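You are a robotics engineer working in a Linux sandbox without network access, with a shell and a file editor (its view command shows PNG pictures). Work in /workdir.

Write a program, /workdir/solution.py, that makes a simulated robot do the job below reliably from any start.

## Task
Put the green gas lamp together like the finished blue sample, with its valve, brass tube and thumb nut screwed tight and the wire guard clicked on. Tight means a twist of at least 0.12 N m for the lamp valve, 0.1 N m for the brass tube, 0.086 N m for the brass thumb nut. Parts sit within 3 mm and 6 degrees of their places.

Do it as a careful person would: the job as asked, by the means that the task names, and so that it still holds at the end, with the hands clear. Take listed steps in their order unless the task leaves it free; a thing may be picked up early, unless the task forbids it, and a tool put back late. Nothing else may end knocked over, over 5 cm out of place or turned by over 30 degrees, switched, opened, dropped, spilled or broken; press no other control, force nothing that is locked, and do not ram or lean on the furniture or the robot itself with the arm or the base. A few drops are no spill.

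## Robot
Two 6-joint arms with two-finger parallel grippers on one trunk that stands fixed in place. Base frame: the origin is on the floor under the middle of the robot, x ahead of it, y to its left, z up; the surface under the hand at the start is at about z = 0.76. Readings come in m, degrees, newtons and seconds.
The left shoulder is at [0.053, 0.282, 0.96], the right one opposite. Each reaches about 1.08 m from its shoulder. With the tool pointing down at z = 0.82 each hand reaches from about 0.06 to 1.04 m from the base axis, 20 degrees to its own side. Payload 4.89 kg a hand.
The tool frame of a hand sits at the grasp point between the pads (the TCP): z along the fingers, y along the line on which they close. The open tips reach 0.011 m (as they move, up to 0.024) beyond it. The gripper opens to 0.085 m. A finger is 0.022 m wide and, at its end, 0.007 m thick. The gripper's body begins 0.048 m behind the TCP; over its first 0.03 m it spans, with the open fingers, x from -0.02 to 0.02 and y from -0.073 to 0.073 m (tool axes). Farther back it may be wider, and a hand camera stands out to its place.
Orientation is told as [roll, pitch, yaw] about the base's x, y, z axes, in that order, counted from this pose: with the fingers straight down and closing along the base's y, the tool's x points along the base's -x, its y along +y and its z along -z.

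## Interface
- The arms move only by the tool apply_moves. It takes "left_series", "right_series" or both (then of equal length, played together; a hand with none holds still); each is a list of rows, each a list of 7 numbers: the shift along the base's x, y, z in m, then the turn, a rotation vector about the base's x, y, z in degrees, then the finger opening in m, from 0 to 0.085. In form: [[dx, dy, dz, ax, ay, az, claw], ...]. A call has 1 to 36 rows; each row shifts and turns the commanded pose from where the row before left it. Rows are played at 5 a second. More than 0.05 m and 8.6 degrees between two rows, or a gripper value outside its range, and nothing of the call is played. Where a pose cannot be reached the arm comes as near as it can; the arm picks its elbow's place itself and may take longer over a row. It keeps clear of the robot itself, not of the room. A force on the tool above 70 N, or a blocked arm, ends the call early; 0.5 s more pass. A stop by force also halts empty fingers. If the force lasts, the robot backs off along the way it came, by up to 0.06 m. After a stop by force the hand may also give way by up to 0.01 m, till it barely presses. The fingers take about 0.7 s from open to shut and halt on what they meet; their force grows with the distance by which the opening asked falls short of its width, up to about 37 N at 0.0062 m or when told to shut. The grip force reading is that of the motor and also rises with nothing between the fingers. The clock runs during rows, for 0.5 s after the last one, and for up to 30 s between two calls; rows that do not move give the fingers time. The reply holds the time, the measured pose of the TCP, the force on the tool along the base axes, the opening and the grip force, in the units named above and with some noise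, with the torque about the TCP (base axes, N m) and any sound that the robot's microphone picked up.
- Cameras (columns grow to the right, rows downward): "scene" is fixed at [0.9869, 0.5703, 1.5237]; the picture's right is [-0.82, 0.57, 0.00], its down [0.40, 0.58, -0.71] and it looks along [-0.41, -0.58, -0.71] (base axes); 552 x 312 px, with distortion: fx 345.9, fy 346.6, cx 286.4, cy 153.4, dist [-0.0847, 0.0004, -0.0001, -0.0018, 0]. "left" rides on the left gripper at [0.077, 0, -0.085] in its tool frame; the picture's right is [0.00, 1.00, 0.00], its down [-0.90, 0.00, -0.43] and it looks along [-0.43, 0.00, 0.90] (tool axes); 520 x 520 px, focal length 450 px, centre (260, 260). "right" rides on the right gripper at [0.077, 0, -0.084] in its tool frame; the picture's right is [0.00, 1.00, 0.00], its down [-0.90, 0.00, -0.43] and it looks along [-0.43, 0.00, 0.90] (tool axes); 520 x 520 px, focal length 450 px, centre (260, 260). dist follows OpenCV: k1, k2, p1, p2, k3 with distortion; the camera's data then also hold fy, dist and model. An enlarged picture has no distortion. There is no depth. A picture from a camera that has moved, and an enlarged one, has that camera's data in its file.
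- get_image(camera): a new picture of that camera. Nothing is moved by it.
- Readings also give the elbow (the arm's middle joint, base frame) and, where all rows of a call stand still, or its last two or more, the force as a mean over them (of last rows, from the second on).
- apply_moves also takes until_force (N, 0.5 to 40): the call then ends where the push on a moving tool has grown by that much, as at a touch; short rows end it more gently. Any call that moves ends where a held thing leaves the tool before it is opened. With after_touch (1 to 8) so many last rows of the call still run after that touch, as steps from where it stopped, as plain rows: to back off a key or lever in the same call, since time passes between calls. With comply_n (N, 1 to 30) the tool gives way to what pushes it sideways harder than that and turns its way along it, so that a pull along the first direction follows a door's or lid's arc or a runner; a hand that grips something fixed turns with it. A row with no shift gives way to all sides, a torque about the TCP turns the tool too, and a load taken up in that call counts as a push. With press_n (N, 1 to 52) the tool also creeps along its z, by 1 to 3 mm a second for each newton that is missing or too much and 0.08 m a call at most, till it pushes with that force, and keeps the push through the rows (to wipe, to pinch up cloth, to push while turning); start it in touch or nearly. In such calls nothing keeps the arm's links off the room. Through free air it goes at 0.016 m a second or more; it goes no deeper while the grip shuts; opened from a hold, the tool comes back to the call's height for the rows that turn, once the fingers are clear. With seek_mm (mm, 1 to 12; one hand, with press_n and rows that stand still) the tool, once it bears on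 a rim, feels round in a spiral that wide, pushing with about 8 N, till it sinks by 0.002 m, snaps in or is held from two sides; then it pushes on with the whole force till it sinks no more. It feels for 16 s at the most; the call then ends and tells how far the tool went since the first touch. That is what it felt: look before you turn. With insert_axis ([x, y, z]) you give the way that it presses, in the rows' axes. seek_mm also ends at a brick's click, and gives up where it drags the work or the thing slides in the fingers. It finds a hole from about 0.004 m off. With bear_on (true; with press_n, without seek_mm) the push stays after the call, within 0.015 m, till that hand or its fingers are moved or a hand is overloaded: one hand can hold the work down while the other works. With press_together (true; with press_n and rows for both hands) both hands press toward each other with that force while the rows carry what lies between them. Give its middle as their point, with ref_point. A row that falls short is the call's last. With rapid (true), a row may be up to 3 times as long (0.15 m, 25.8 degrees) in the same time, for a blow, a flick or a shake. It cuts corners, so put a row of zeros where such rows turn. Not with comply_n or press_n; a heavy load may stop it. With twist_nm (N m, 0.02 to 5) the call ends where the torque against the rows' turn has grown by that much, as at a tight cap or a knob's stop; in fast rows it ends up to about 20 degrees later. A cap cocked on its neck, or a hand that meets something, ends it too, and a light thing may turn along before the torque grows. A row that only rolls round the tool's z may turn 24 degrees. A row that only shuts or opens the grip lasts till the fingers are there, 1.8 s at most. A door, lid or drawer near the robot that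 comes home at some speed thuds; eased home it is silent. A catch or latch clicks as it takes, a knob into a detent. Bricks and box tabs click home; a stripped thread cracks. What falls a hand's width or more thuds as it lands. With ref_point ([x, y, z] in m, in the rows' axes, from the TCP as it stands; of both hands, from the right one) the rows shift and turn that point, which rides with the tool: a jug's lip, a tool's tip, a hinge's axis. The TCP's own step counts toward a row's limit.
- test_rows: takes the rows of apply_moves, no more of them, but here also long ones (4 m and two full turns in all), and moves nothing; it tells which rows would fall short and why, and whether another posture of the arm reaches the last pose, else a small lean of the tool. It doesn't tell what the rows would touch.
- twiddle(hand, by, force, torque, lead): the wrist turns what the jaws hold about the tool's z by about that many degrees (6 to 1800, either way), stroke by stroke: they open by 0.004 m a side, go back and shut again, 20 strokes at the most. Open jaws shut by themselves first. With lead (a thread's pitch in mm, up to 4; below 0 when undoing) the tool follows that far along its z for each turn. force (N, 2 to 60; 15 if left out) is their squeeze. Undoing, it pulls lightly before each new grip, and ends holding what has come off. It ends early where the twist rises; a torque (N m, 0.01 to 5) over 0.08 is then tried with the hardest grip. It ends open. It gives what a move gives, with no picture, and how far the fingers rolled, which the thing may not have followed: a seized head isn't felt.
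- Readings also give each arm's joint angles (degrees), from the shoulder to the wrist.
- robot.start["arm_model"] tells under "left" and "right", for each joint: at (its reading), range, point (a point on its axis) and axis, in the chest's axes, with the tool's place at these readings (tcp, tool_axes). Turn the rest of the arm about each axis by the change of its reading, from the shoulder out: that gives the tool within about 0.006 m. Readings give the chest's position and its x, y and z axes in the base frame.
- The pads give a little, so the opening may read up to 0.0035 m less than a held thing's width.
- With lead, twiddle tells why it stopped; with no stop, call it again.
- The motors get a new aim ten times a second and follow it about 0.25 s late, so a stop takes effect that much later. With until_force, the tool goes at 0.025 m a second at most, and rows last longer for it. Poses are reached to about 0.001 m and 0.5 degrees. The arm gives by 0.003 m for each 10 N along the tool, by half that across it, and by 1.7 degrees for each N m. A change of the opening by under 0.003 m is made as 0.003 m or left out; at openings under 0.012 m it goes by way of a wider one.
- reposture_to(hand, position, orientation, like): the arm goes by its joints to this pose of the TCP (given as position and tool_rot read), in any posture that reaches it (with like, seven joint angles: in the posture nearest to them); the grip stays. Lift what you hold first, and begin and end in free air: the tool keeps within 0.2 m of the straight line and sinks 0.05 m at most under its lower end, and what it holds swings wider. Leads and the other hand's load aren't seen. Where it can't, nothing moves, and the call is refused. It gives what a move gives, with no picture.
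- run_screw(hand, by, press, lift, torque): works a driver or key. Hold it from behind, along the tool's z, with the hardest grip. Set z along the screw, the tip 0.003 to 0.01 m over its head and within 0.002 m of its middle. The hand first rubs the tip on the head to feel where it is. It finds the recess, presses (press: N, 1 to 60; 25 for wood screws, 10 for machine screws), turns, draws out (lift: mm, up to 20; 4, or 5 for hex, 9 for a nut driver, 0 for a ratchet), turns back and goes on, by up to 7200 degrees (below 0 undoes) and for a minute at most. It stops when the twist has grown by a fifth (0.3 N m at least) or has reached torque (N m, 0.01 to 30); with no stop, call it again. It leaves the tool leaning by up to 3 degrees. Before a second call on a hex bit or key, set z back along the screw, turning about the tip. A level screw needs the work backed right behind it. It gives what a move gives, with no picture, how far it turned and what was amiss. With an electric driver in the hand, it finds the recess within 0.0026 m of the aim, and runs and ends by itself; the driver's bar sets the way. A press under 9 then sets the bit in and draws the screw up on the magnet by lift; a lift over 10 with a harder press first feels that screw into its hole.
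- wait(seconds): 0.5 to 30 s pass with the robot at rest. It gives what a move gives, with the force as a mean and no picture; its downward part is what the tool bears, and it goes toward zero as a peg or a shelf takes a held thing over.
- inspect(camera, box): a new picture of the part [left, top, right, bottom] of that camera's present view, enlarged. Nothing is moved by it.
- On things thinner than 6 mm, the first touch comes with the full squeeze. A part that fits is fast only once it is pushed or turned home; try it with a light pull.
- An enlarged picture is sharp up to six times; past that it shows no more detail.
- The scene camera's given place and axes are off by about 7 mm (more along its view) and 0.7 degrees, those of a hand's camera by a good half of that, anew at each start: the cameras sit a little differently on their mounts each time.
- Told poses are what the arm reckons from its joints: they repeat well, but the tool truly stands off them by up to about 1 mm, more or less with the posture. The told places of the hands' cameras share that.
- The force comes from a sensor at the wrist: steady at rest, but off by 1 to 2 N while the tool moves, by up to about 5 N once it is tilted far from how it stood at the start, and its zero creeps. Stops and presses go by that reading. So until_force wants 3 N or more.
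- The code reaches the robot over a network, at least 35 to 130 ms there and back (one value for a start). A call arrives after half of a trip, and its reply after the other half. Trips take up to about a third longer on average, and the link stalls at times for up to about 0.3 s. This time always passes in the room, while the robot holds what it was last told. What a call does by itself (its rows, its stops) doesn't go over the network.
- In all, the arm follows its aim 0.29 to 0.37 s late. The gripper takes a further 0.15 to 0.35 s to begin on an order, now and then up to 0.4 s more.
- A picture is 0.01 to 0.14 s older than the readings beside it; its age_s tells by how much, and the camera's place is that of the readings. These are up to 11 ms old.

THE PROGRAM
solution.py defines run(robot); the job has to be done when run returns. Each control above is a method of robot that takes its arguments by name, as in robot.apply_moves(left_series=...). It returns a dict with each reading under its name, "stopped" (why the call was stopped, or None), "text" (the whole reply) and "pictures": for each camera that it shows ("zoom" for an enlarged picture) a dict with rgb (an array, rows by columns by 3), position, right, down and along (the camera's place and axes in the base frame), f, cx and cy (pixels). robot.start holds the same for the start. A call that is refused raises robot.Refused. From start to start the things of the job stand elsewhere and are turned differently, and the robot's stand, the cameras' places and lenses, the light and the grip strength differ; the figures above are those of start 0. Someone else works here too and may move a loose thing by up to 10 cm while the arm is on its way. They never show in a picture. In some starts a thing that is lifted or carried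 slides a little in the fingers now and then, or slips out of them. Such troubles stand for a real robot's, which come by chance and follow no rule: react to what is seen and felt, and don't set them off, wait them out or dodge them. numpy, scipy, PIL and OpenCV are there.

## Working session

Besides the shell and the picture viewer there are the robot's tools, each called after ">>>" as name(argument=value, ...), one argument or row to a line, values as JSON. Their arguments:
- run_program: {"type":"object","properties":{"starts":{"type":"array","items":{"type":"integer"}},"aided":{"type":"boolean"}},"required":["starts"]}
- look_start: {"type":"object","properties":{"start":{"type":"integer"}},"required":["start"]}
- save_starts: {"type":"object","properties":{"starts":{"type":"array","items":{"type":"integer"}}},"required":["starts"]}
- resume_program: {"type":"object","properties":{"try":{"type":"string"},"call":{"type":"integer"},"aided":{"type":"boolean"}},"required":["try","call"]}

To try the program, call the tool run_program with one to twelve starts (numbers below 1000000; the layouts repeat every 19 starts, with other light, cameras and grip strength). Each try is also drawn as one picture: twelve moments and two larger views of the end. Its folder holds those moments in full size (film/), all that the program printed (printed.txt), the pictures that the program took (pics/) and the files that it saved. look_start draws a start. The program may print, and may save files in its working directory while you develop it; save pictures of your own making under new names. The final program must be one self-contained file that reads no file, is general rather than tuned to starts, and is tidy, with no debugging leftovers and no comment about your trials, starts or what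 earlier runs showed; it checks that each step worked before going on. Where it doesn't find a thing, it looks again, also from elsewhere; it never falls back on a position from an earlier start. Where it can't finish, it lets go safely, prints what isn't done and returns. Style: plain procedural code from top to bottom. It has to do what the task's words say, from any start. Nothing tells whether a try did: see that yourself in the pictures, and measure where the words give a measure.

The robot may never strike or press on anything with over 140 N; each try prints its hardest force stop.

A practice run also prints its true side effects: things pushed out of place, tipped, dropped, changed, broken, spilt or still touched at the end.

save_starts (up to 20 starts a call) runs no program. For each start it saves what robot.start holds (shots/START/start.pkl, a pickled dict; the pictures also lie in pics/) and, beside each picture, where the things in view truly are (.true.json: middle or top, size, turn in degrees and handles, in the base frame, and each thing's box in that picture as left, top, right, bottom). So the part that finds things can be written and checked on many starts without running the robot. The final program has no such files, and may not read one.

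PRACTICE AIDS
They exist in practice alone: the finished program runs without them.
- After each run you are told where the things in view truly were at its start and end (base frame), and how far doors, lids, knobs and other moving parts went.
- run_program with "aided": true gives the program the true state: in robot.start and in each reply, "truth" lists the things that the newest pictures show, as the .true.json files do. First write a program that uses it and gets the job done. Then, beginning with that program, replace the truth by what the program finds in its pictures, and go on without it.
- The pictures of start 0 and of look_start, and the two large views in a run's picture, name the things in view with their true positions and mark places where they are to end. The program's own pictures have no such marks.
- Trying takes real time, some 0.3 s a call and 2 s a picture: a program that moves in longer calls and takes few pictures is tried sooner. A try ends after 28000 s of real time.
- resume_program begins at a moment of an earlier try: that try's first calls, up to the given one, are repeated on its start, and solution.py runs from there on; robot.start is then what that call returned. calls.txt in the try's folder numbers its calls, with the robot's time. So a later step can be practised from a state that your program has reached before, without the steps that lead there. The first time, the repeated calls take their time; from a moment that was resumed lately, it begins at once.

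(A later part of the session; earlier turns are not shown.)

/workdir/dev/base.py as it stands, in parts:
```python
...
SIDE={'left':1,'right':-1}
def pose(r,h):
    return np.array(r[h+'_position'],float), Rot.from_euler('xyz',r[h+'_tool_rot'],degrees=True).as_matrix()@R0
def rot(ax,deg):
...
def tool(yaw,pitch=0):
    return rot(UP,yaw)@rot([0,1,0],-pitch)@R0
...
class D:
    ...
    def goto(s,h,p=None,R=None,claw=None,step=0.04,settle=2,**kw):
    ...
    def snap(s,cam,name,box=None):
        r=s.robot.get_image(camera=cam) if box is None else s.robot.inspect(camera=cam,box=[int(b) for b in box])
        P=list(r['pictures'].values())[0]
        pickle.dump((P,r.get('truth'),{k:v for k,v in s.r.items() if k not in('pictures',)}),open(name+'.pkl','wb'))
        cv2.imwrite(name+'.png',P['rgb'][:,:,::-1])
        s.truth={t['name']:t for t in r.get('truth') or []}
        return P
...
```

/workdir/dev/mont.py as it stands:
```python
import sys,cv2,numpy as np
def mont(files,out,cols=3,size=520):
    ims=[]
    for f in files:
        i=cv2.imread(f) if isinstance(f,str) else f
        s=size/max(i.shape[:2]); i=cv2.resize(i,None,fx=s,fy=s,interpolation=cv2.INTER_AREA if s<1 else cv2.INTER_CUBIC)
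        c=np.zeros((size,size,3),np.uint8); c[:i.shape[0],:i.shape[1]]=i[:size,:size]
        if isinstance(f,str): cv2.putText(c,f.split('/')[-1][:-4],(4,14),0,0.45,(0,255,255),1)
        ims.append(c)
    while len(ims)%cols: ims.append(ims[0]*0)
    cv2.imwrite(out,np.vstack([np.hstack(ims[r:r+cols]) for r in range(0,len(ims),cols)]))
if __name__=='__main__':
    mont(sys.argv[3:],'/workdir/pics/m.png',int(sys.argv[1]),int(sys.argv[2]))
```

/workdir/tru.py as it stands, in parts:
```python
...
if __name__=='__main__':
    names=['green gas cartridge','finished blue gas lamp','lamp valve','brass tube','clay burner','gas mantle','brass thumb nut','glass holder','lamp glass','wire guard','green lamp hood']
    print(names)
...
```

View /workdir/pics/m.png

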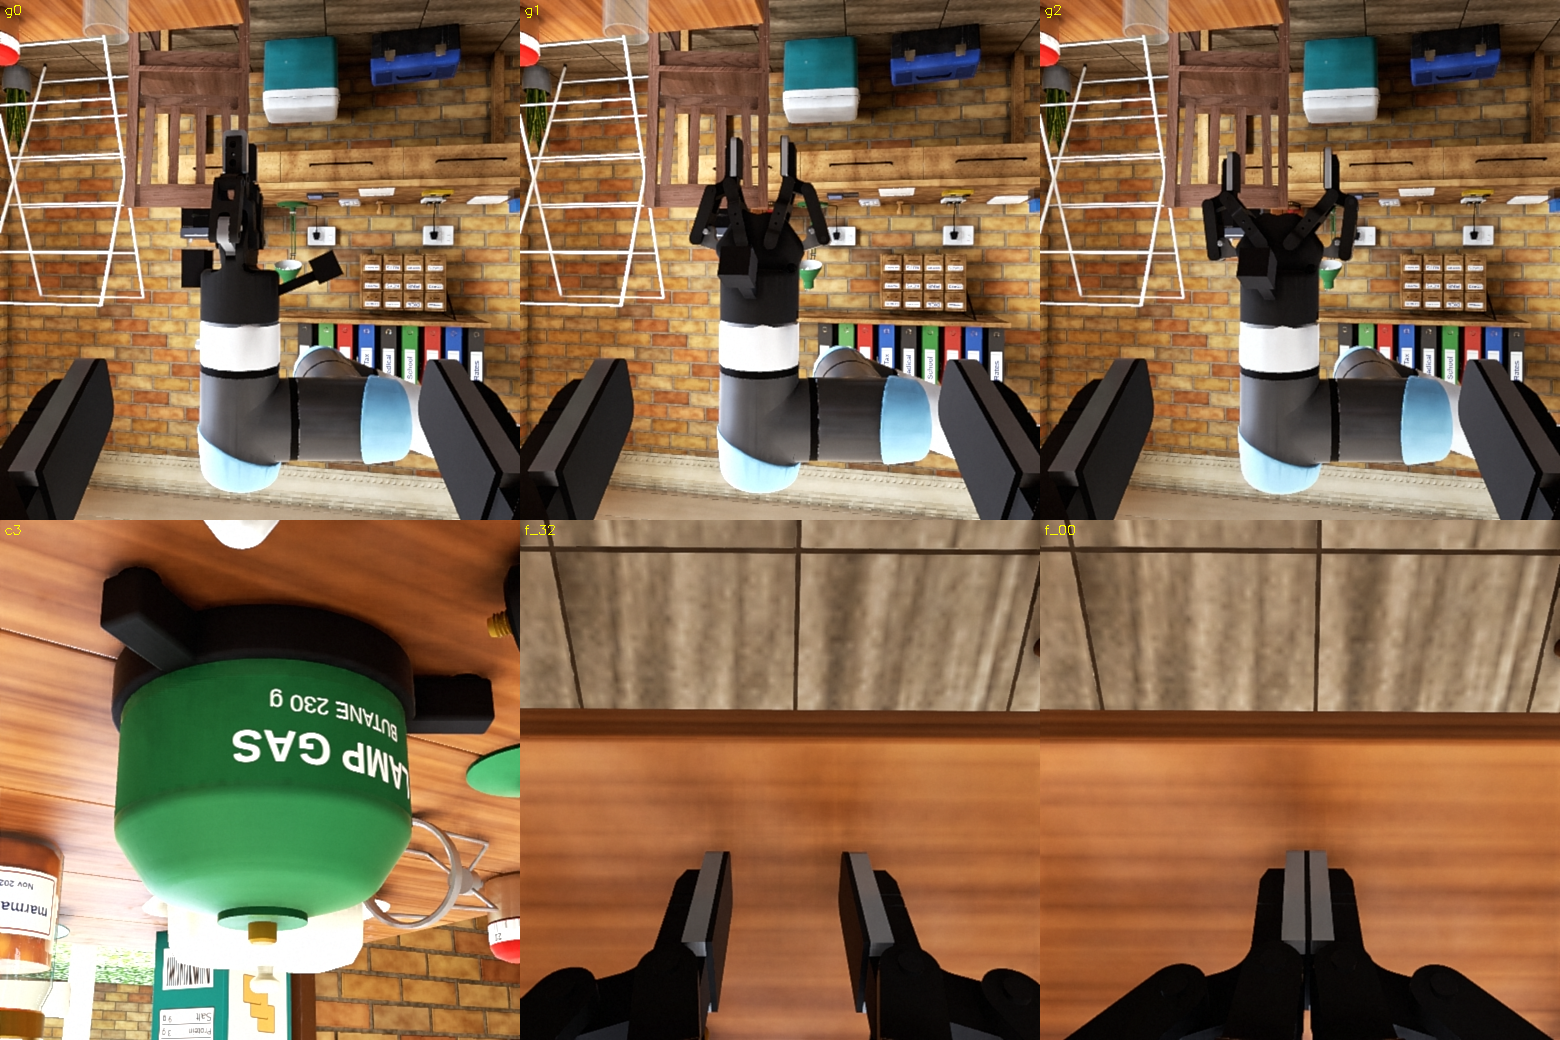

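```bash
cd /workdir; mkdir -p src; cat > src/10_geom.py <<'E'
import cv2
import numpy as np
from scipy.optimize import least_squares
from scipy.spatial.transform import Rotation

MM = 0.001
EX, EY, UP = np.eye(3)
DOWN_POSE = np.diag([-1.0, 1.0, -1.0])


def unit(v):
    return np.asarray(v, float) / np.linalg.norm(v)


def turn(axis, degrees):
    return Rotation.from_rotvec(unit(axis) * np.radians(degrees)).as_matrix()


def heading(degrees):
    return np.array([np.cos(np.radians(degrees)), np.sin(np.radians(degrees)), 0.0])


def tilt_of(axes):
    """Degrees by which a part's own axis is off the vertical."""
    return np.degrees(np.arccos(np.clip(axes[2, 2], -1, 1)))
E
cat > src/20_models.py <<'E'


# ---------------------------------------------------------------- the parts' shapes
# A part is a list of turned solids. A profile lists (radius, height) in mm; a part's own
# frame has its origin in the middle of its foot and z along its axis.

def solid(profile, origin=(0, 0, 0), axes=np.eye(3), rims=True):
    profile = np.array(profile, float)
    raster = np.zeros((int(profile[:, 1].max() * 10) + 3, int(profile[:, 0].max() * 10) + 3), np.uint8)
    cv2.fillPoly(raster, [np.round(profile * 10 + [0, 1]).astype(np.int32)], 1)
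    raster = cv2.erode(raster, np.ones((3, 3), np.uint8))
    return dict(profile=profile * MM, origin=np.array(origin) * MM, axes=axes, rims=rims, raster=raster)


def rod(start, direction, length, radius):
    z = unit(direction)
    x = unit(np.cross(z, [0.3, 0.9, 0.2]))
    return solid([(0, 0), (radius, 0), (radius, length), (0, length)], start,
                 np.stack([x, np.cross(z, x), z], 1), rims=False)


def shapes(D):
    return {
    "cartridge": [solid([(0, 20), (53, 20), (53, 66), (50, 74), (38, 86), (16, 93), (0, 93)], rims=False),
                  solid([(0, 93), (D.cr, D.c0), (D.cr, D.c1), (D.nr, D.c1), (D.nr, D.c2), (D.nr2, D.c3), (0, D.c3)])],
    "valve": [solid([(0, 8), (D.vh, 8), (D.vh, 1), (D.vh+1, 0), (D.vr, 0), (D.vr, D.v1), (D.vr2, D.v2), (D.vs, D.v2), (D.vs, D.v3), (D.vs2, D.v4), (0, D.v4)]),
              solid([(0, 15), (2.5, 15), (2.5, D.k0), (D.kr, D.k0), (D.kr, D.k1), (D.kr2, D.k2), (0, D.k2)], (0, 0, D.kz), turn(EY, 90))],
    "holder": [solid([(D.hh, 0), (D.hr, 0), (D.hr, D.h1), (D.hw, D.h1), (D.hw, D.h2), (D.hi, D.h2), (D.hi, D.h3), (D.hh, D.h3), (D.hh, 0)])],
    "tube": [solid([(0, 7), (4, 7), (4, 0), (D.tr, 0), (D.tr, D.t1), (D.tr2, D.t2), (D.tp, D.t2), (D.tp, D.t3), (D.tp2, D.t4), (0, D.t4)])],
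    "burner": [solid([(0, 9), (4.3, 9), (4.3, 0), (D.br, 0), (D.br, D.b1), (D.bp, D.b1), (D.bp, D.b2), (D.bp2, D.b3), (0, D.b3)])],
    "mantle": [solid([(0, 10), (5.3, 10), (5.3, 0), (D.mr, 0), (D.mr, D.m1), (D.mr2, D.m2), (D.mr3, D.m3), (0, D.m3)])],
    "glass": [solid([(D.gi, 0), (D.go, 0), (D.go, D.g1), (D.gi, D.g1), (D.gi, 0)])],
    "guard": [solid([(D.wi, 0), (D.wo, 0), (D.wo, D.w1), (D.wi, D.w1), (D.wi, 0)]),
              solid([(0, D.u0), (D.ur, D.u0), (D.ur, D.u1), (D.us, D.u1), (D.us, D.u2), (D.us2, D.u3), (0, D.u3)])]
             + [rod(heading(a) * D.wr + D.w1 * UP, UP, D.wz - D.w1, D.wd) for a in (45, 135, 225, 315)]
             + [rod(heading(a) * 8 + D.wz * UP, heading(a), D.wr - 8, D.wd) for a in (45, 135, 225, 315)],
    "hood": [solid([(D.dh, 6), (9.5, 6), (9.5, 0), (D.dr, 0), (D.dr, D.d1), (D.db, D.d2), (D.db, D.d3), (D.dh, D.d3), (D.dh, 6)])],
    "nut": [solid([(0, 6), (3, 6), (3, 0), (D.qr, 0), (D.qr, D.q1), (D.qr2, D.q2), (0, D.q2)])],
    }
E
cat > src/30_fit.py <<'E'


# ---------------------------------------------------------------- fitting a shape to a picture

def project(view, points):
    local = (points - view["at"]) @ view["axes"]
    return view["f"] * local[..., :2] / np.maximum(local[..., 2:], 1e-4) + view["centre"]


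def sample(image, pixels):
    flat = pixels.reshape(-1, pixels.shape[-2], 2).astype(np.float32)
    values = cv2.remap(image, flat[..., 0], flat[..., 1], cv2.INTER_LINEAR, borderMode=cv2.BORDER_REPLICATE)
    return values.reshape(pixels.shape[:-1] + image.shape[2:])


def in_picture(pixels, margin=2):
    return ((pixels > margin) & (pixels < 519 - margin)).all(-1)


def inside(shape, points):
    hit = np.zeros(points.shape[:-1], bool)
    for body in shape:
        local = (points - body["origin"]) @ body["axes"]
        rows, cols = body["raster"].shape
        row = np.clip(local[..., 2] * 1e4 + 1.5, 0, rows - 1).astype(int)
        col = np.minimum(np.hypot(local[..., 0], local[..., 1]) * 1e4 + 0.5, cols - 1).astype(int)
        hit |= body["raster"][row, col] > 0
    return hit


def outline(shape, eye, see_through=False):
    """Points and tangents of the rims and silhouettes that show from eye, in the part's frame."""
    points, tangents = [], []
    for body in shape:
        own = (eye - body["origin"]) @ body["axes"]
        own_points, own_tangents = [], []
        for (r0, s0), (r1, s1) in zip(body["profile"], body["profile"][1:]):
            if body["rims"] and r0 > 0:
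                a = np.linspace(0, 2 * np.pi, int(24 + 3000 * r0), endpoint=False)
                own_points.append(np.stack([r0 * np.cos(a), r0 * np.sin(a), s0 + 0 * a], 1))
                own_tangents.append(np.stack([-np.sin(a), np.cos(a), 0 * a], 1))
            if s1 - s0 < 2 * MM:
                continue
            cosine = (r0 + (r1 - r0) / (s1 - s0) * (own[2] - s0)) / max(np.hypot(own[0], own[1]), 1e-6)
            if abs(cosine) < 1:
                for a in np.arctan2(own[1], own[0]) + np.arccos(cosine) * np.array([-1, 1]):
                    ends = np.array([[r * np.cos(a), r * np.sin(a), s] for r, s in ((r0, s0), (r1, s1))])
                    t = np.linspace(0.08, 0.92, min(24, int(2 + 700 * (s1 - s0))))[:, None]
                    own_points.append(ends[0] + t * (ends[1] - ends[0]))
                    own_tangents.append(np.tile(unit(ends[1] - ends[0]), (len(t), 1)))
        if own_points:
            points.append(np.vstack(own_points) @ body["axes"].T + body["origin"])
            tangents.append(np.vstack(own_tangents) @ body["axes"].T)
    points, tangents = np.vstack(points), np.vstack(tangents)
    if see_through:
        return points, tangents
    rays = (eye - points) / np.linalg.norm(eye - points, axis=1, keepdims=True)
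    steps = np.r_[0.5:6:0.5, 6:100:1.5] * MM
    shows = ~inside(shape, points[:, None] + rays[:, None] * steps[:, None]).any(1)
    return points[shows], tangents[shows]


def edges_in(view, name, pose):
    """The part's visible edge points (base frame), their pixels and their normals in the picture."""
    at, axes = pose
    points, tangents = outline(SHAPES[name], (view["at"] - at) @ axes, name == "glass")
    points, tangents = points @ axes.T + at, tangents @ axes.T
    pixels = project(view, points)
    along = project(view, points + tangents * 1e-4) - pixels
    normals = along[:, ::-1] * [1, -1] / np.maximum(np.linalg.norm(along, axis=1, keepdims=True), 1e-9)
    keep = in_picture(pixels) & (sample(view["hidden"], pixels) < 0.5)
    return points[keep], pixels[keep], normals[keep]


def nearest_edges(view, pixels, normals, reach):
    """How far along each normal the picture's edge lies (pixels), and how clear it is (0 to 1)."""
    offsets = np.linspace(-reach, reach, 25)
    step = max(1.0, reach / 12)
    image = cv2.GaussianBlur(view["image"], (0, 0), step * 0.8)
    line = pixels[:, None] + normals[:, None] * offsets[:, None]
    slope = np.linalg.norm(sample(image, line + normals[:, None] * step) - sample(image, line - normals[:, None] * step), axis=2)
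    peak = (slope[:, 1:-1] >= slope[:, :-2]) & (slope[:, 1:-1] > slope[:, 2:])
    merit = peak * np.sqrt(slope[:, 1:-1]) * np.exp(-0.5 * (offsets[1:-1] / (0.6 * reach)) ** 2)
    best = merit.argmax(1) + 1
    before, top, after = (slope[np.arange(len(best)), best + k] for k in (-1, 0, 1))
    shift = np.clip(0.5 * (before - after) / np.minimum(before - 2 * top + after, -1e-6), -0.5, 0.5)
    clarity = np.clip((top - 0.05) / 0.15, 0, 1) * peak.any(1)
    return offsets[best] + shift * (offsets[1] - offsets[0]), clarity


def best_shift(view, name, pose, radius):
    """Slides the outline across the picture by up to radius (m); gives (score, shift in pixels)."""
    _, pixels, normals = edges_in(view, name, pose)
    if len(pixels) < 20:
        return 0.0, np.zeros(2)
    reach = radius * view["f"] / np.linalg.norm(pose[0] - view["at"])
    step = max(1.0, reach / 20)
    image = cv2.GaussianBlur(view["image"], (0, 0), step * 0.8)
    dx, dy = (cv2.Sobel(image, -1, *order, scale=step / 4) for order in ((1, 0), (0, 1)))
    tensor = np.dstack([(dx * dx).sum(2), 2 * (dx * dy).sum(2), (dy * dy).sum(2)])
    line = np.arange(-reach, reach + step / 2, step)
    shifts = np.stack(np.meshgrid(line, line), -1).reshape(-1, 2)
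    thin = slice(None, None, 1 + len(pixels) // 300)
    nx, ny = normals[thin].T
    values = sample(tensor, pixels[thin] + shifts[:, None])
    across = np.sqrt(np.maximum((values * np.stack([nx * nx, nx * ny, ny * ny], 1)).sum(2), 0))
    lengthwise = np.sqrt(np.maximum((values * np.stack([ny * ny, -nx * ny, nx * nx], 1)).sum(2), 0))
    slope = np.maximum(across - lengthwise, 0)
    scores = (slope / (slope + 0.12)).mean(1)
    return scores.max(), shifts[scores.argmax()]


def refine(views, name, pose, slack, frame=np.eye(3), reaches=(1.5, 1.0, 0.6, 0.4, 0.3, 0.3), prior=None):
    """Pulls the pose onto the pictures' edges. slack: how far it may be off along (mm) and
    about (degrees) the axes of frame. Gives the pose and the share of the outline that matches."""
    slack = np.array(slack, float) * np.repeat([MM, np.pi / 180], 3) + 1e-7
    at, axes = pose
    prior = pose if prior is None else prior
    match = 0.0
    for reach in reaches:
        middle = at + axes[:, 2] * HEIGHT[name] / 2
        gone = np.r_[middle - prior[0] - prior[1][:, 2] * HEIGHT[name] / 2, Rotation.from_matrix(axes @ prior[1].T).as_rotvec()]
        normal = np.eye(6)
        pull = -(gone.reshape(2, 3) @ frame).ravel() / slack
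        matches = []
        for view in views:
            points, pixels, normals = edges_in(view, name, (at, axes))
            if len(points) < 20:
                return (at, axes), 0.0
            size = np.linalg.norm(middle - view["at"]) / view["f"]
            span = max(reach * MM / size, 2.0)
            offset, clarity = nearest_edges(view, pixels, normals, span)
            moves = [axis * 1e-5 for axis in frame.T] + [np.cross(axis, points - middle) * 1e-5 for axis in frame.T]
            slopes = np.stack([((project(view, points + m) - pixels) * normals).sum(1) for m in moves], 1) * 1e5 * slack
            weight = clarity / (1 + (offset / (0.4 * span)) ** 2) / (0.6 * span) ** 2
            normal += slopes.T @ (slopes * weight[:, None])
            pull += slopes.T @ (offset * weight)
            matches.append(np.minimum(2 * clarity, 1) * (np.abs(offset) < 0.6 * span))
        shift, spin = (np.linalg.solve(normal, pull) * slack).reshape(2, 3) @ frame.T
        axes = Rotation.from_rotvec(spin).as_matrix() @ axes
        at = middle + shift - axes[:, 2] * HEIGHT[name] / 2
        match = np.concatenate(matches).mean()
    return (at, axes), match


def ray_to_height(view, pixel, z):
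    ray = np.append((pixel - view["centre"]) / view["f"], 1) @ view["axes"].T
    return view["at"] + ray * (z - view["at"][2]) / ray[2]


def slide(view, name, pose, radius):
    """The pose shifted level by up to radius to where its outline matches best, and the score."""
    score, shift = best_shift(view, name, pose, radius)
    middle = pose[0] + pose[1][:, 2] * HEIGHT[name] / 2
    return (pose[0] + ray_to_height(view, project(view, middle) + shift, middle[2]) - middle, pose[1]), score
E
cat > dev/vis.py <<'E'
import sys,pickle,types
for f in ['10_geom','20_models','30_fit']: exec(open(f'/workdir/src/{f}.py').read())
np.set_printoptions(precision=4,suppress=True,linewidth=200)
DIM=dict(cr=16,c0=93,c1=96,nr=5.5,c2=102,nr2=4.5,c3=103,vh=5.5,vr=16,v1=32,vr2=14,v2=34,vs=4,v3=42,vs2=3,v4=43,k0=20,kr=8,k1=28,kr2=7,k2=29,kz=17,
 hh=4.5,hr=32.5,h1=3,hw=28.5,h2=15,hi=26.5,h3=3,tr=8.5,t1=25,tr2=7.5,t2=26,tp=4,t3=34,tp2=3.2,t4=35,br=11,b1=11,bp=5,b2=20,bp2=4,b3=21,
 mr=9.5,m1=11,mr2=10.5,m2=24,mr3=5,m3=33,gi=22.3,go=25,g1=78,wi=29,wo=32,w1=10,u0=80,ur=9,u1=94,us=3,u2=113,us2=2.3,u3=114,wr=30.5,wz=83,wd=1.5,
 dh=3.5,dr=38,d1=3,db=11,d2=9,d3=21,qr=11,q1=11,qr2=9,q2=13)
def setdims(D):
    global SHAPES,HEIGHT
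    SHAPES=shapes(types.SimpleNamespace(**D)); HEIGHT={n:max((b['profile'][:,1].max() for b in s[:2] if b['axes'][2,2]>.9)) for n,s in SHAPES.items()}
    HEIGHT['cartridge']=0.2
setdims(DIM)
def mkview(P,cal=np.zeros(6)):
    A=np.stack([P['right'],P['down'],P['along']],1); U,_,V=np.linalg.svd(A); A=U@V
    return dict(at=P['position']+A@cal[:3],axes=A@Rotation.from_rotvec(cal[3:]).as_matrix(),f=P['f'],centre=np.array([P['cx'],P['cy']])-0.5,
      image=np.log(P['rgb'].astype(np.float32)+30),hidden=np.zeros((520,520),np.float32),rgb=P['rgb'],P=P)
def draw(view,name,pose,img=None,col=(0,255,255)):
    img=cv2.resize(view['rgb'][:,:,::-1],None,fx=2,fy=2) if img is None else img
    for p in edges_in(view,name,pose)[1]: cv2.circle(img,tuple(np.round((p+.5)*2*4-2).astype(int)),6,col,-1,cv2.LINE_AA,2)
    return img
E
cat > dev/cal1.py <<'E'
exec(open('/workdir/dev/vis.py').read())
from mont import mont
import time
CAL={}
ims=[]
for h,n,c in(('right','nut',[0.718,-0.24,0.76]),('left','holder',[0.647,0.115,0.76])):
    Ps=[pickle.load(open(f'/workdir/runs/006_start5/k_{h}{i}.pkl','rb'))[0] for i in range(10)]
    cal=np.zeros(6); c=np.array(c)
    for it in range(3):
        obs=[];t0=time.time()
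        for i,P in enumerate(Ps):
            v=mkview(P,cal); pose=(c,np.eye(3))
            if it==0: pose,s=slide(v,n,pose,0.012)
            pose,m=refine([v],n,pose,[5,5,5 if it==0 else 1,0,0,0])
            mid=pose[0]+UP*HEIGHT[n]/2
            obs.append((mid-v['at'])@v['axes'])
            if it==2:
                print(i,(pose[0]-c)*1000,round(m,2))
                if i in(1,4,8): ims.append(draw(v,n,pose))
        def res(x):
            r=[x[:3]/0.004*0.1,x[3:6]/0.007*0.1]
            for P,o in zip(Ps,obs):
                v=mkview(P,x[:6]) if 0 else None
                A=np.stack([P['right'],P['down'],P['along']],1)
                l=(np.array([x[6],x[7],0.76+HEIGHT[n]/2])-P['position']-A@x[:3])@A@Rotation.from_rotvec(x[3:6]).as_matrix()
                r.append((l[:2]/l[2]-o[:2]/o[2])*l[2]*1000)
            return np.concatenate(r)
        s=least_squares(res,np.r_[cal,c[:2]],x_scale=0.001); cal=s.x[:6]; c[:2]=s.x[6:]
        print(h,cal[:3]*1000,np.degrees(cal[3:]),c,'res',s.fun[6:].round(2),time.time()-t0)
    CAL[h]=cal
pickle.dump(CAL,open('/workdir/dev/cal5.pkl','wb'))
mont(ims,'/workdir/pics/m.png',3,500)
E
cd dev; python3 cal1.py
```

```text
right [-1.6005 -5.1909 -3.3087] [ 0.2738 -0.08   -0.1866] [ 0.7177 -0.2391  0.76  ] res [ 0.02 -0.04 -0.08 -0.09 -0.12 -0.01  0.07 -0.01 -0.15  0.08  0.03 -0.07  0.01 -0.12  0.04  0.01  0.19  0.15 -0.    0.1 ] 0.6731948852539062
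right [-1.5848 -5.1787 -3.2908] [ 0.2779 -0.0844 -0.1862] [ 0.7178 -0.2391  0.76  ] res [ 0.01 -0.05 -0.08 -0.09 -0.13 -0.01  0.07  0.   -0.15  0.08  0.04 -0.06  0.01 -0.11  0.05  0.01  0.18  0.13  0.01  0.1 ] 0.17631316184997559
0 [ 0.4854 -0.0084 -1.5104] 0.73
1 [ 0.6097  0.0911 -0.8973] 0.77
2 [-0.0866  0.3242 -0.5226] 0.69
3 [ 0.0296 -0.5609 -0.9826] 0.77
4 [ 0.213  -0.2842 -1.3573] 0.71
5 [ 0.0901  0.3974 -1.2536] 0.73
6 [ 0.5675 -0.3369 -1.1643] 0.74
7 [ 0.4819  0.3113 -1.2627] 0.75
8 [ 0.4384 -0.1729 -0.8858] 0.71
9 [ 0.0813 -0.0068 -1.3631] 0.71
right [-1.5848 -5.1744 -3.2863] [ 0.2789 -0.0844 -0.1866] [ 0.7178 -0.2391  0.76  ] res [ 0.01 -0.05 -0.08 -0.09 -0.13 -0.01  0.07 -0.   -0.15  0.08  0.03 -0.06  0.01 -0.11  0.05  0.01  0.18  0.13  0.01  0.1 ] 0.1899569034576416
left [ 1.5407 -0.9812  2.7431] [-0.302   0.198   0.0481] [0.6488 0.1145 0.76  ] res [-0.26 -0.11 -0.07 -0.04 -0.12  0.26  0.04 -0.26  0.03  0.28  0.09 -0.16 -0.03 -0.01  0.17  0.08  0.14 -0.11  0.02  0.08] 0.9012115001678467
left [ 1.5555 -1.1357  2.823 ] [-0.3122  0.1901  0.044 ] [0.6487 0.1145 0.76  ] res [-0.25 -0.12 -0.   -0.03 -0.18  0.22  0.02 -0.17  0.05  0.25  0.1  -0.11  0.02  0.    0.04  0.02  0.13 -0.06  0.07 -0.02] 0.31572699546813965
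0 [ 0.2909  0.2416 -0.5844] 0.52
1 [ 0.2599  0.0031 -0.3372] 0.49
2 [-0.1399  0.1483 -0.6161] 0.48
3 [ 0.0967 -0.7176 -0.9107] 0.49
4 [-0.0397 -0.0275 -0.9884] 0.48
5 [ 0.1584  0.3192 -0.8613] 0.49
6 [ 0.2853 -0.2526 -0.7603] 0.47
7 [ 0.1447  0.0866 -0.3968] 0.52
8 [ 0.5771 -0.1314 -0.7504] 0.5
9 [ 0.0627 -0.075  -0.3483] 0.45
left [ 1.5634 -1.1693  2.8639] [-0.315   0.1885  0.0428] [0.6487 0.1145 0.76  ] res [-0.24 -0.11 -0.01 -0.04 -0.18  0.22  0.02 -0.16  0.05  0.25  0.1  -0.1   0.02 -0.    0.03  0.02  0.13 -0.05  0.07 -0.02] 0.35408687591552734
```

View /workdir/pics/m.png

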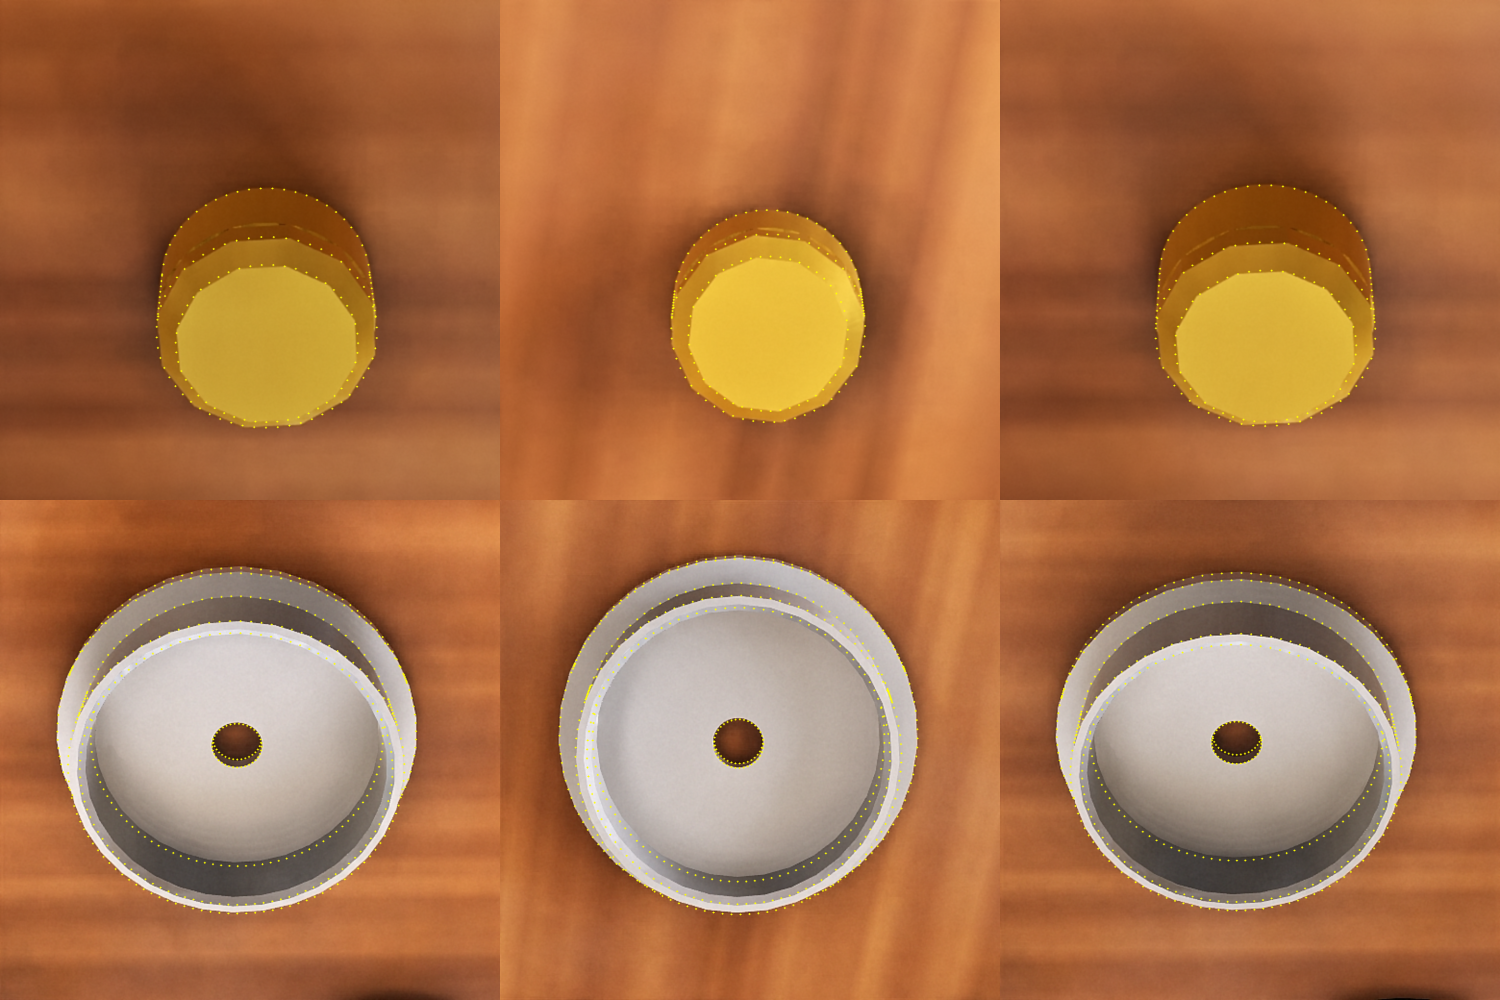

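```bash
cd /workdir; python3 - <<'E'
s=open('src/20_models.py').read()
s=s.replace("(D.hi, D.h2), (D.hi, D.h3)","(D.hi2, D.h2), (D.hi, D.h4), (D.hi, D.h3)")
open('src/20_models.py','w').write(s)
s=open('dev/vis.py').read()
s=s.replace("hi=26.5,","hi=25.7,hi2=26.9,h4=13.8,")
open('dev/vis.py','w').write(s)
E
cat > dev/dims.py <<'E'
exec(open('/workdir/dev/vis.py').read())
from mont import mont
import glob,re,sys
CAL=pickle.load(open('/workdir/dev/cal5.pkl','rb'))
R4='/workdir/runs/004_start5/';R6='/workdir/runs/006_start5/'
def L(h,*fs): return [mkview(pickle.load(open(f+'.pkl','rb'))[0],CAL[h]) for f in fs]
def lying(c,yaw,tilt,roll,Hh):
    A=turn(UP,yaw)@turn(EY,tilt)@turn(UP,roll); return (np.array(c)-A[:,2]*Hh/2,A)
up=lambda x,y:(np.array([x,y,0.76]),np.eye(3))
S={'nut':(L('right',R4+'p_nut0',R4+'p_nut1',R6+'k_right1',R6+'k_right2'),up(.718,-.24),'qr q1 qr2 q2'),
'burner':(L('right',R4+'p_burner0',R4+'p_burner1'),up(.628,-.325),'br b1 bp b2 bp2 b3'),
'mantle':(L('right',R4+'p_mantle0',R4+'p_mantle1'),up(.627,-.092),'mr m1 mr2 m2 mr3'),
'cartridge':(L('right',R4+'p_cart1',R6+'c1'),up(.738,-.02),'cr c0 c1 nr c2 nr2'),
'holder':(L('left',R4+'p_holder0',R4+'p_holder1',R6+'k_left1',R6+'k_left2',R6+'k_left8'),up(.648,.115),'hh hr h1 hw h2 hi hi2 h4 h3'),
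'hood':(L('left',R4+'p_hood0',R4+'p_hood1'),up(.751,.149),'dh dr d1 db d2 d3'),
'glass':(L('left',R4+'p_glass0',R4+'p_glass1'),up(.72,.254),'gi go g1'),
'tube':(L('right',R4+'p_tube0',R4+'p_tube1'),lying([.757,-.164,.7685],51,90,0,.035),'tr t1 tr2 t2 tp t3 tp2 t4'),
'valve':(L('left',R4+'p_valve0',R4+'p_valve1',R4+'p_valve2'),lying([.631+.003,.023-.006,.776],-26,90,75,.043),'vh vr v1 vr2 v2 vs v3 vs2 v4 k0 kr k1 kr2 k2 kz'),
'guard':(L('left',R4+'p_guard0',R4+'p_guard1',R4+'p_guard2'),lying([.873,.192,.786],67,97,0,.114),'wi wo w1 u0 ur u1 us u3 wr wz wd')}
src=open('/workdir/src/20_models.py').read()
def one(n,D):
    body=re.search(r'"%s": (.*?\]),\n    (?="|})'%n,src,re.S).group(1)
    SHAPES[n]=eval('('+body+')',dict(globals(),D=types.SimpleNamespace(**D)))
def score(n,V,poses):
    s=0
    for v,p in zip(V,poses):
        if 'bl' not in v: v['bl']=cv2.GaussianBlur(v['image'],(0,0),1.5)
        _,px,nr=edges_in(v,n,p); g=np.linalg.norm(sample(v['bl'],px+nr)-sample(v['bl'],px-nr),axis=1); s+=(g/(g+0.15)).mean()
    return s
ims=[]
for n,(V,pose,keys) in S.items():
    if len(sys.argv)>1 and n not in sys.argv: continue
    ly=abs(pose[1][2,2])<.5
    pose,_=slide(V[0],n,pose,0.008)
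    sl=[3,3,.3,5,5,5] if n in('valve','guard') else [3,3,.3,0,0,5*ly]
    pose,m=refine(V,n,pose,sl,reaches=(3,2,1.5,1,1))
    for it in range(4):
        poses=[refine([v],n,pose,[.3,.3,.3,.3*ly,.3*ly,.3*ly],reaches=(1,.6,.4,.3))[0] for v in V]
        for k in keys.split():
            c=DIM[k]; cand=c+np.arange(-6,7)*[.2,.1,.05,.03][it]; sc=[]
            for x in cand:
                DIM[k]=x; one(n,DIM); sc.append(score(n,V,poses))
            DIM[k]=round(float(cand[np.argmax(sc)]),2); one(n,DIM)
        pose,m=refine(V,n,pose,sl,reaches=(1,1,.6))
    print(n,{k:DIM[k] for k in keys.split()},pose[0],pose[1][:,2],pose[1][:,0],round(m,2),[((p[0]-pose[0])*1000).round(1).tolist() for p in poses])
    ims+=[draw(v,n,p) for v,p in list(zip(V,poses))[1:2]]
mont(ims,'/workdir/pics/m.png',4,440)
E
cd dev; time python3 dims.py
```

```text
Traceback (most recent call last):
  File "/workdir/dev/dims.py", line 42, in <module>
    DIM[k]=x; one(n,DIM); sc.append(score(n,V,poses))
                                    ~~~~~^^^^^^^^^^^
  File "/workdir/dev/dims.py", line 28, in score
    _,px,nr=edges_in(v,n,p); g=np.linalg.norm(sample(v['bl'],px+nr)-sample(v['bl'],px-nr),axis=1); s+=(g/(g+0.15)).mean()
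            ~~~~~~~~^^^^^^^
  File "<string>", line 71, in edges_in
  File "<string>", line 11, in sample
ValueError: cannot reshape array of size 0 into shape (0,2)

real	0m1.486s
user	0m1.446s
sys	0m0.177s
```

View /workdir/pics/m.png

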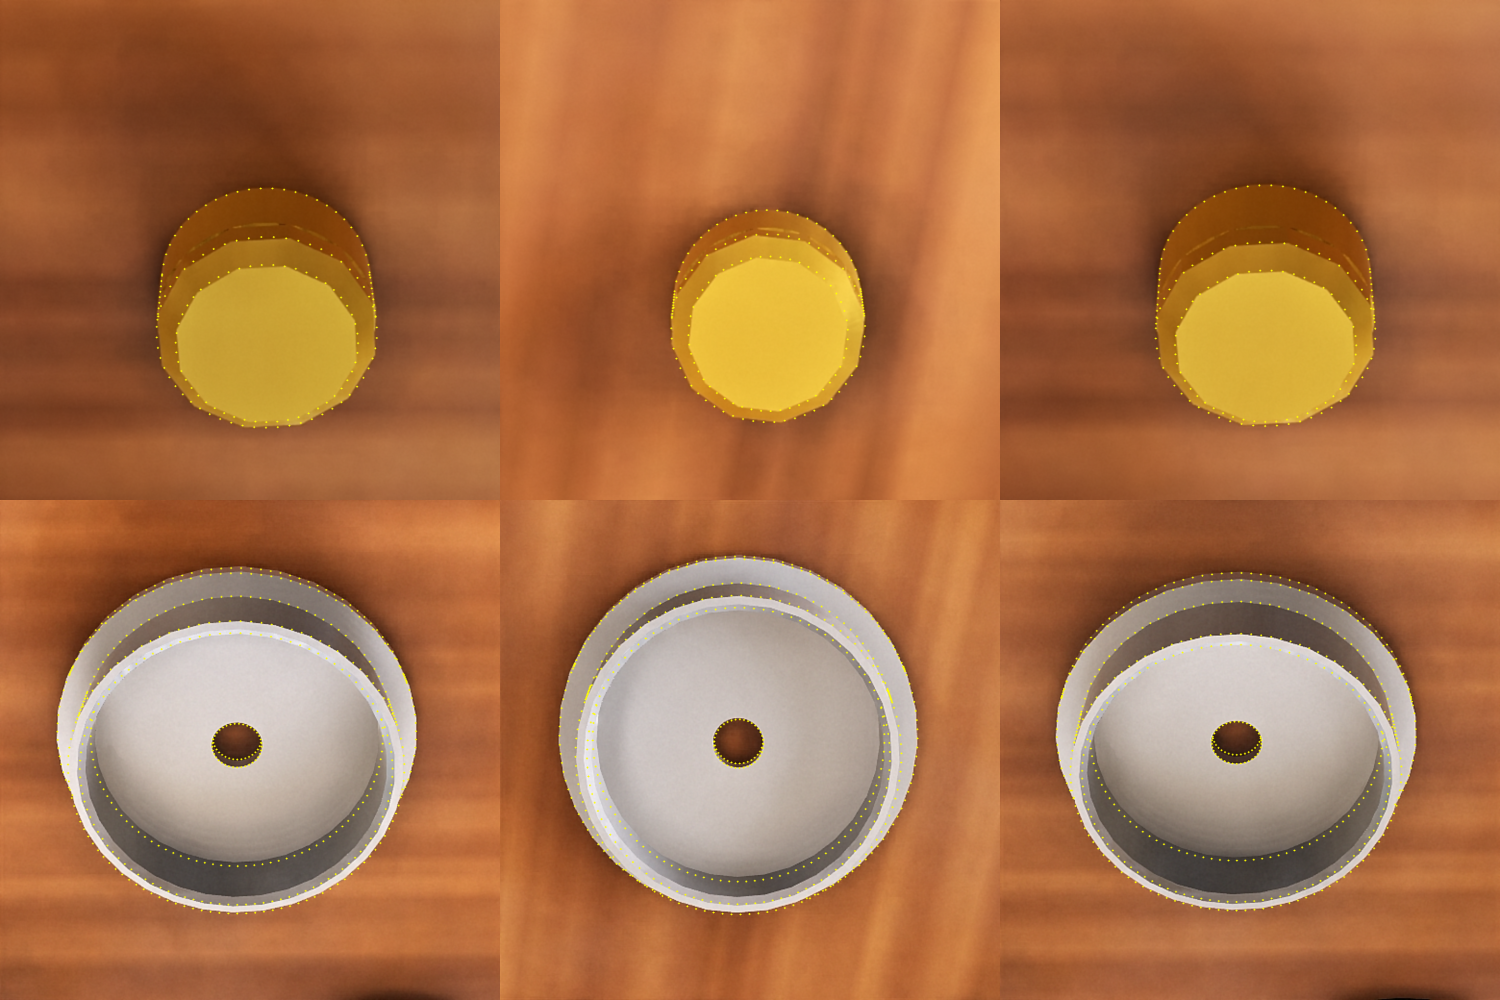

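```bash
cd /workdir; sed -i 's/int(profile\[:, 1\].max() \* 10) + 3, int(profile\[:, 0\].max() \* 10) + 3/int(profile[:, 1].max() * 10) + 5, int(profile[:, 0].max() * 10) + 5/' src/20_models.py; cd dev; time python3 dims.py
```

```text
nut {'qr': 10.8, 'q1': 11.13, 'qr2': 8.78, 'q2': 13.08} [ 0.7175 -0.2392  0.7605] [ 0. -0.  1.] [ 1. -0. -0.] 0.94 [[-0.2, -0.1, -0.0], [-0.1, 0.1, 0.1], [-0.0, 0.1, 0.2], [0.0, -0.3, 0.1]]
burner {'br': 10.97, 'b1': 10.47, 'bp': 4.97, 'b2': 19.89, 'bp2': 3.97, 'b3': 21.0} [ 0.6282 -0.3238  0.7602] [-0. -0.  1.] [ 1. -0.  0.] 0.96 [[0.0, -0.0, -0.3], [0.2, 0.0, -0.1]]
mantle {'mr': 9.5, 'm1': 12.05, 'mr2': 10.3, 'm2': 23.52, 'mr3': 5.33} [ 0.627  -0.0913  0.7608] [-0.  0.  1.] [ 1. -0.  0.] 0.66 [[-0.0, 0.4, -0.1], [-0.0, -0.1, 0.0]]
cartridge {'cr': 15.95, 'c0': 93.0, 'c1': 96.0, 'nr': 5.2, 'c2': 101.95, 'nr2': 4.25} [ 0.74   -0.0192  0.7604] [ 0. -0.  1.] [ 1. -0. -0.] 0.93 [[0.1, -0.2, 0.0], [-0.2, 0.1, 0.1]]
holder {'hh': 4.67, 'hr': 32.45, 'h1': 3.0, 'hw': 28.15, 'h2': 15.1, 'hi': 25.65, 'hi2': 28.17, 'h4': 13.77, 'h3': 3.0} [0.6485 0.1144 0.7602] [ 0. -0.  1.] [ 1. -0. -0.] 0.87 [[0.0, 0.5, -0.6], [-0.1, -0.1, 0.2], [0.1, 0.1, -0.3], [-0.1, -0.0, -0.4], [0.3, -0.0, -0.4]]
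hood {'dh': 3.6, 'dr': 37.95, 'd1': 2.52, 'db': 10.97, 'd2': 9.87, 'd3': 21.05} [0.7508 0.1486 0.7605] [ 0. -0.  1.] [ 1.  0. -0.] 0.92 [[-0.0, 0.3, -1.1], [0.2, -0.2, -0.1]]
glass {'gi': 22.1, 'go': 24.95, 'g1': 78.0} [0.7198 0.2538 0.7603] [-0. -0.  1.] [ 1. -0.  0.] 0.72 [[-0.0, 0.0, -0.4], [0.1, -0.0, -0.0]]
tube {'tr': 8.55, 't1': 25.9, 'tr2': 7.73, 't2': 26.0, 'tp': 3.97, 't3': 33.9, 'tp2': 1.72, 't4': 33.37} [ 0.7453 -0.1767  0.7689] [0.6481 0.7615 0.    ] [ 0.  0. -1.] 0.93 [[0.0, 0.0, -0.0], [0.1, -0.1, -0.1]]
valve {'vh': 5.85, 'vr': 15.9, 'v1': 31.97, 'vr2': 13.35, 'v2': 34.0, 'vs': 2.99, 'v3': 42.8, 'vs2': 1.35, 'v4': 43.03, 'k0': 19.97, 'kr': 7.97, 'k1': 27.95, 'kr2': 6.9, 'k2': 28.97, 'kz': 17.74} [0.61   0.0263 0.7759] [ 0.9    -0.4359  0.007 ] [ 0.4273  0.8789 -0.212 ] 0.89 [[-0.1, -0.0, 0.2], [0.1, -0.2, 0.1], [0.1, 0.2, -0.4]]
guard {'wi': 28.78, 'wo': 31.98, 'w1': 9.1, 'u0': 80.4, 'ur': 8.87, 'u1': 93.97, 'us': 2.75, 'u3': 113.85, 'wr': 30.42, 'wz': 83.0, 'wd': 1.37} [0.8518 0.1403 0.7932] [ 0.3805  0.9161 -0.1268] [-0.0484 -0.1172 -0.9919] 0.74 [[0.1, -0.1, 0.5], [-0.0, -0.2, 0.2], [-0.2, 0.4, -0.4]]
real	1m2.704s
user	1m2.004s
sys	0m0.324s
```

```bash
cd /workdir; cat > src/20_models.py <<'E'


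# ---------------------------------------------------------------- the parts' shapes
# A part is a list of turned solids. A profile lists (radius, height) in mm. A part's own frame
# has its origin in the middle of its foot and z along its axis; a pose is (origin, axes).

def solid(profile, origin=(0, 0, 0), axes=np.eye(3), rims=True):
    profile = np.array(profile, float)
    raster = np.zeros((int(profile[:, 1].max() * 10) + 5, int(profile[:, 0].max() * 10) + 5), np.uint8)
    cv2.fillPoly(raster, [np.round(profile * 10 + [0, 1]).astype(np.int32)], 1)
    raster = cv2.erode(raster, np.ones((3, 3), np.uint8))
    return dict(profile=profile * MM, origin=np.array(origin) * MM, axes=axes, rims=rims, raster=raster)


def wire(start, direction, length):
    across = unit(np.cross(direction, [0.3, 0.9, 0.2]))
    axes = np.stack([across, np.cross(direction, across), direction], 1)
    return solid([(0, 0), (1.4, 0), (1.4, length), (0, length)], start, axes, rims=False)


CAN = [(0, 20), (53, 20), (53, 62), (51.5, 68), (38, 86), (16, 93), (0, 93)]
SHAPES = {
    "cartridge": [solid(CAN, rims=False),
                  solid([(0, 93), (16, 93), (16, 96), (5.2, 96), (5.2, 102), (4.25, 103), (0, 103)])],
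    "valve": [solid([(0, 8), (5.85, 8), (5.85, 0), (15.95, 0), (15.95, 32), (13.7, 34), (3.7, 34), (3.7, 41),
                     (3, 43), (0, 43)]),
              solid([(0, 15), (2.5, 15), (2.5, 20), (7.95, 20), (7.95, 28), (6.9, 29), (0, 29)],
                    (0, 0, 17.7), turn(EY, 90))],
    "holder": [solid([(4.65, 0), (32.45, 0), (32.45, 3), (28.15, 3), (28.15, 15), (26.9, 15), (25.65, 13.8),
                      (25.65, 3), (4.65, 3), (4.65, 0)])],
    "tube": [solid([(0, 7), (4.6, 7), (4.6, 0), (8.5, 0), (8.5, 25), (7.6, 26), (4, 26), (4, 34), (3.2, 35), (0, 35)])],
    "burner": [solid([(0, 9), (4.6, 9), (4.6, 0), (11, 0), (11, 10.5), (5, 10.5), (5, 20), (4, 21), (0, 21)])],
    "mantle": [solid([(0, 11), (5.6, 11), (5.6, 0), (9.5, 0), (9.5, 12), (10.35, 23.5), (5.3, 33), (0, 33)])],
    "glass": [solid([(22.1, 0), (24.95, 0), (24.95, 78), (22.1, 78), (22.1, 0)])],
    "guard": [solid([(28.8, 0), (32, 0), (32, 9.1), (28.8, 9.1), (28.8, 0)]),
              solid([(0, 80.4), (8.9, 80.4), (8.9, 94), (2.8, 94), (2.8, 113), (2.2, 114), (0, 114)])]
             + [wire(heading(a) * 30.4 + 9 * UP, UP, 74) for a in (45, 135, 225, 315)]
             + [wire(heading(a) * 8 + 83 * UP, heading(a), 22.4) for a in (45, 135, 225, 315)],
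    "hood": [solid([(3.6, 6), (9.5, 6), (9.5, 0), (37.95, 0), (37.95, 2.5), (11, 9.9), (11, 21), (3.6, 21), (3.6, 6)])],
    "nut": [solid([(0, 6), (3.6, 6), (3.6, 0), (10.9, 0), (10.8, 11.1), (8.8, 13), (0, 13)])],
}
MIDDLE = dict(cartridge=0.098, valve=0.02, holder=0.008, tube=0.016, burner=0.01, mantle=0.017, glass=0.05,
              guard=0.055, hood=0.01, nut=0.008)
E
python3 - <<'E'
s=open('/workdir/src/30_fit.py').read()
s=s.replace("HEIGHT[name] / 2","MIDDLE[name]")
open('/workdir/src/30_fit.py','w').write(s)
s=open('/workdir/dev/vis.py').read()
a=s.index('DIM=');b=s.index('def mkview')
open('/workdir/dev/vis.py','w').write(s[:a]+s[b:])
E
cat dev/base.py > solution.py; cat >> solution.py <<'E'
def run(robot):
    d=D(robot)
    for h in SIDE:
        s=SIDE[h]
        d.goto(h,[0.70,s*0.12,1.15],tool(0,5)); d.snap(h,'v_%s0'%h)
        d.goto(h,[0.63,s*0.38,1.15],tool(-s*5,8)); d.snap(h,'v_%s1'%h)
E
```

```text
(no output)
```

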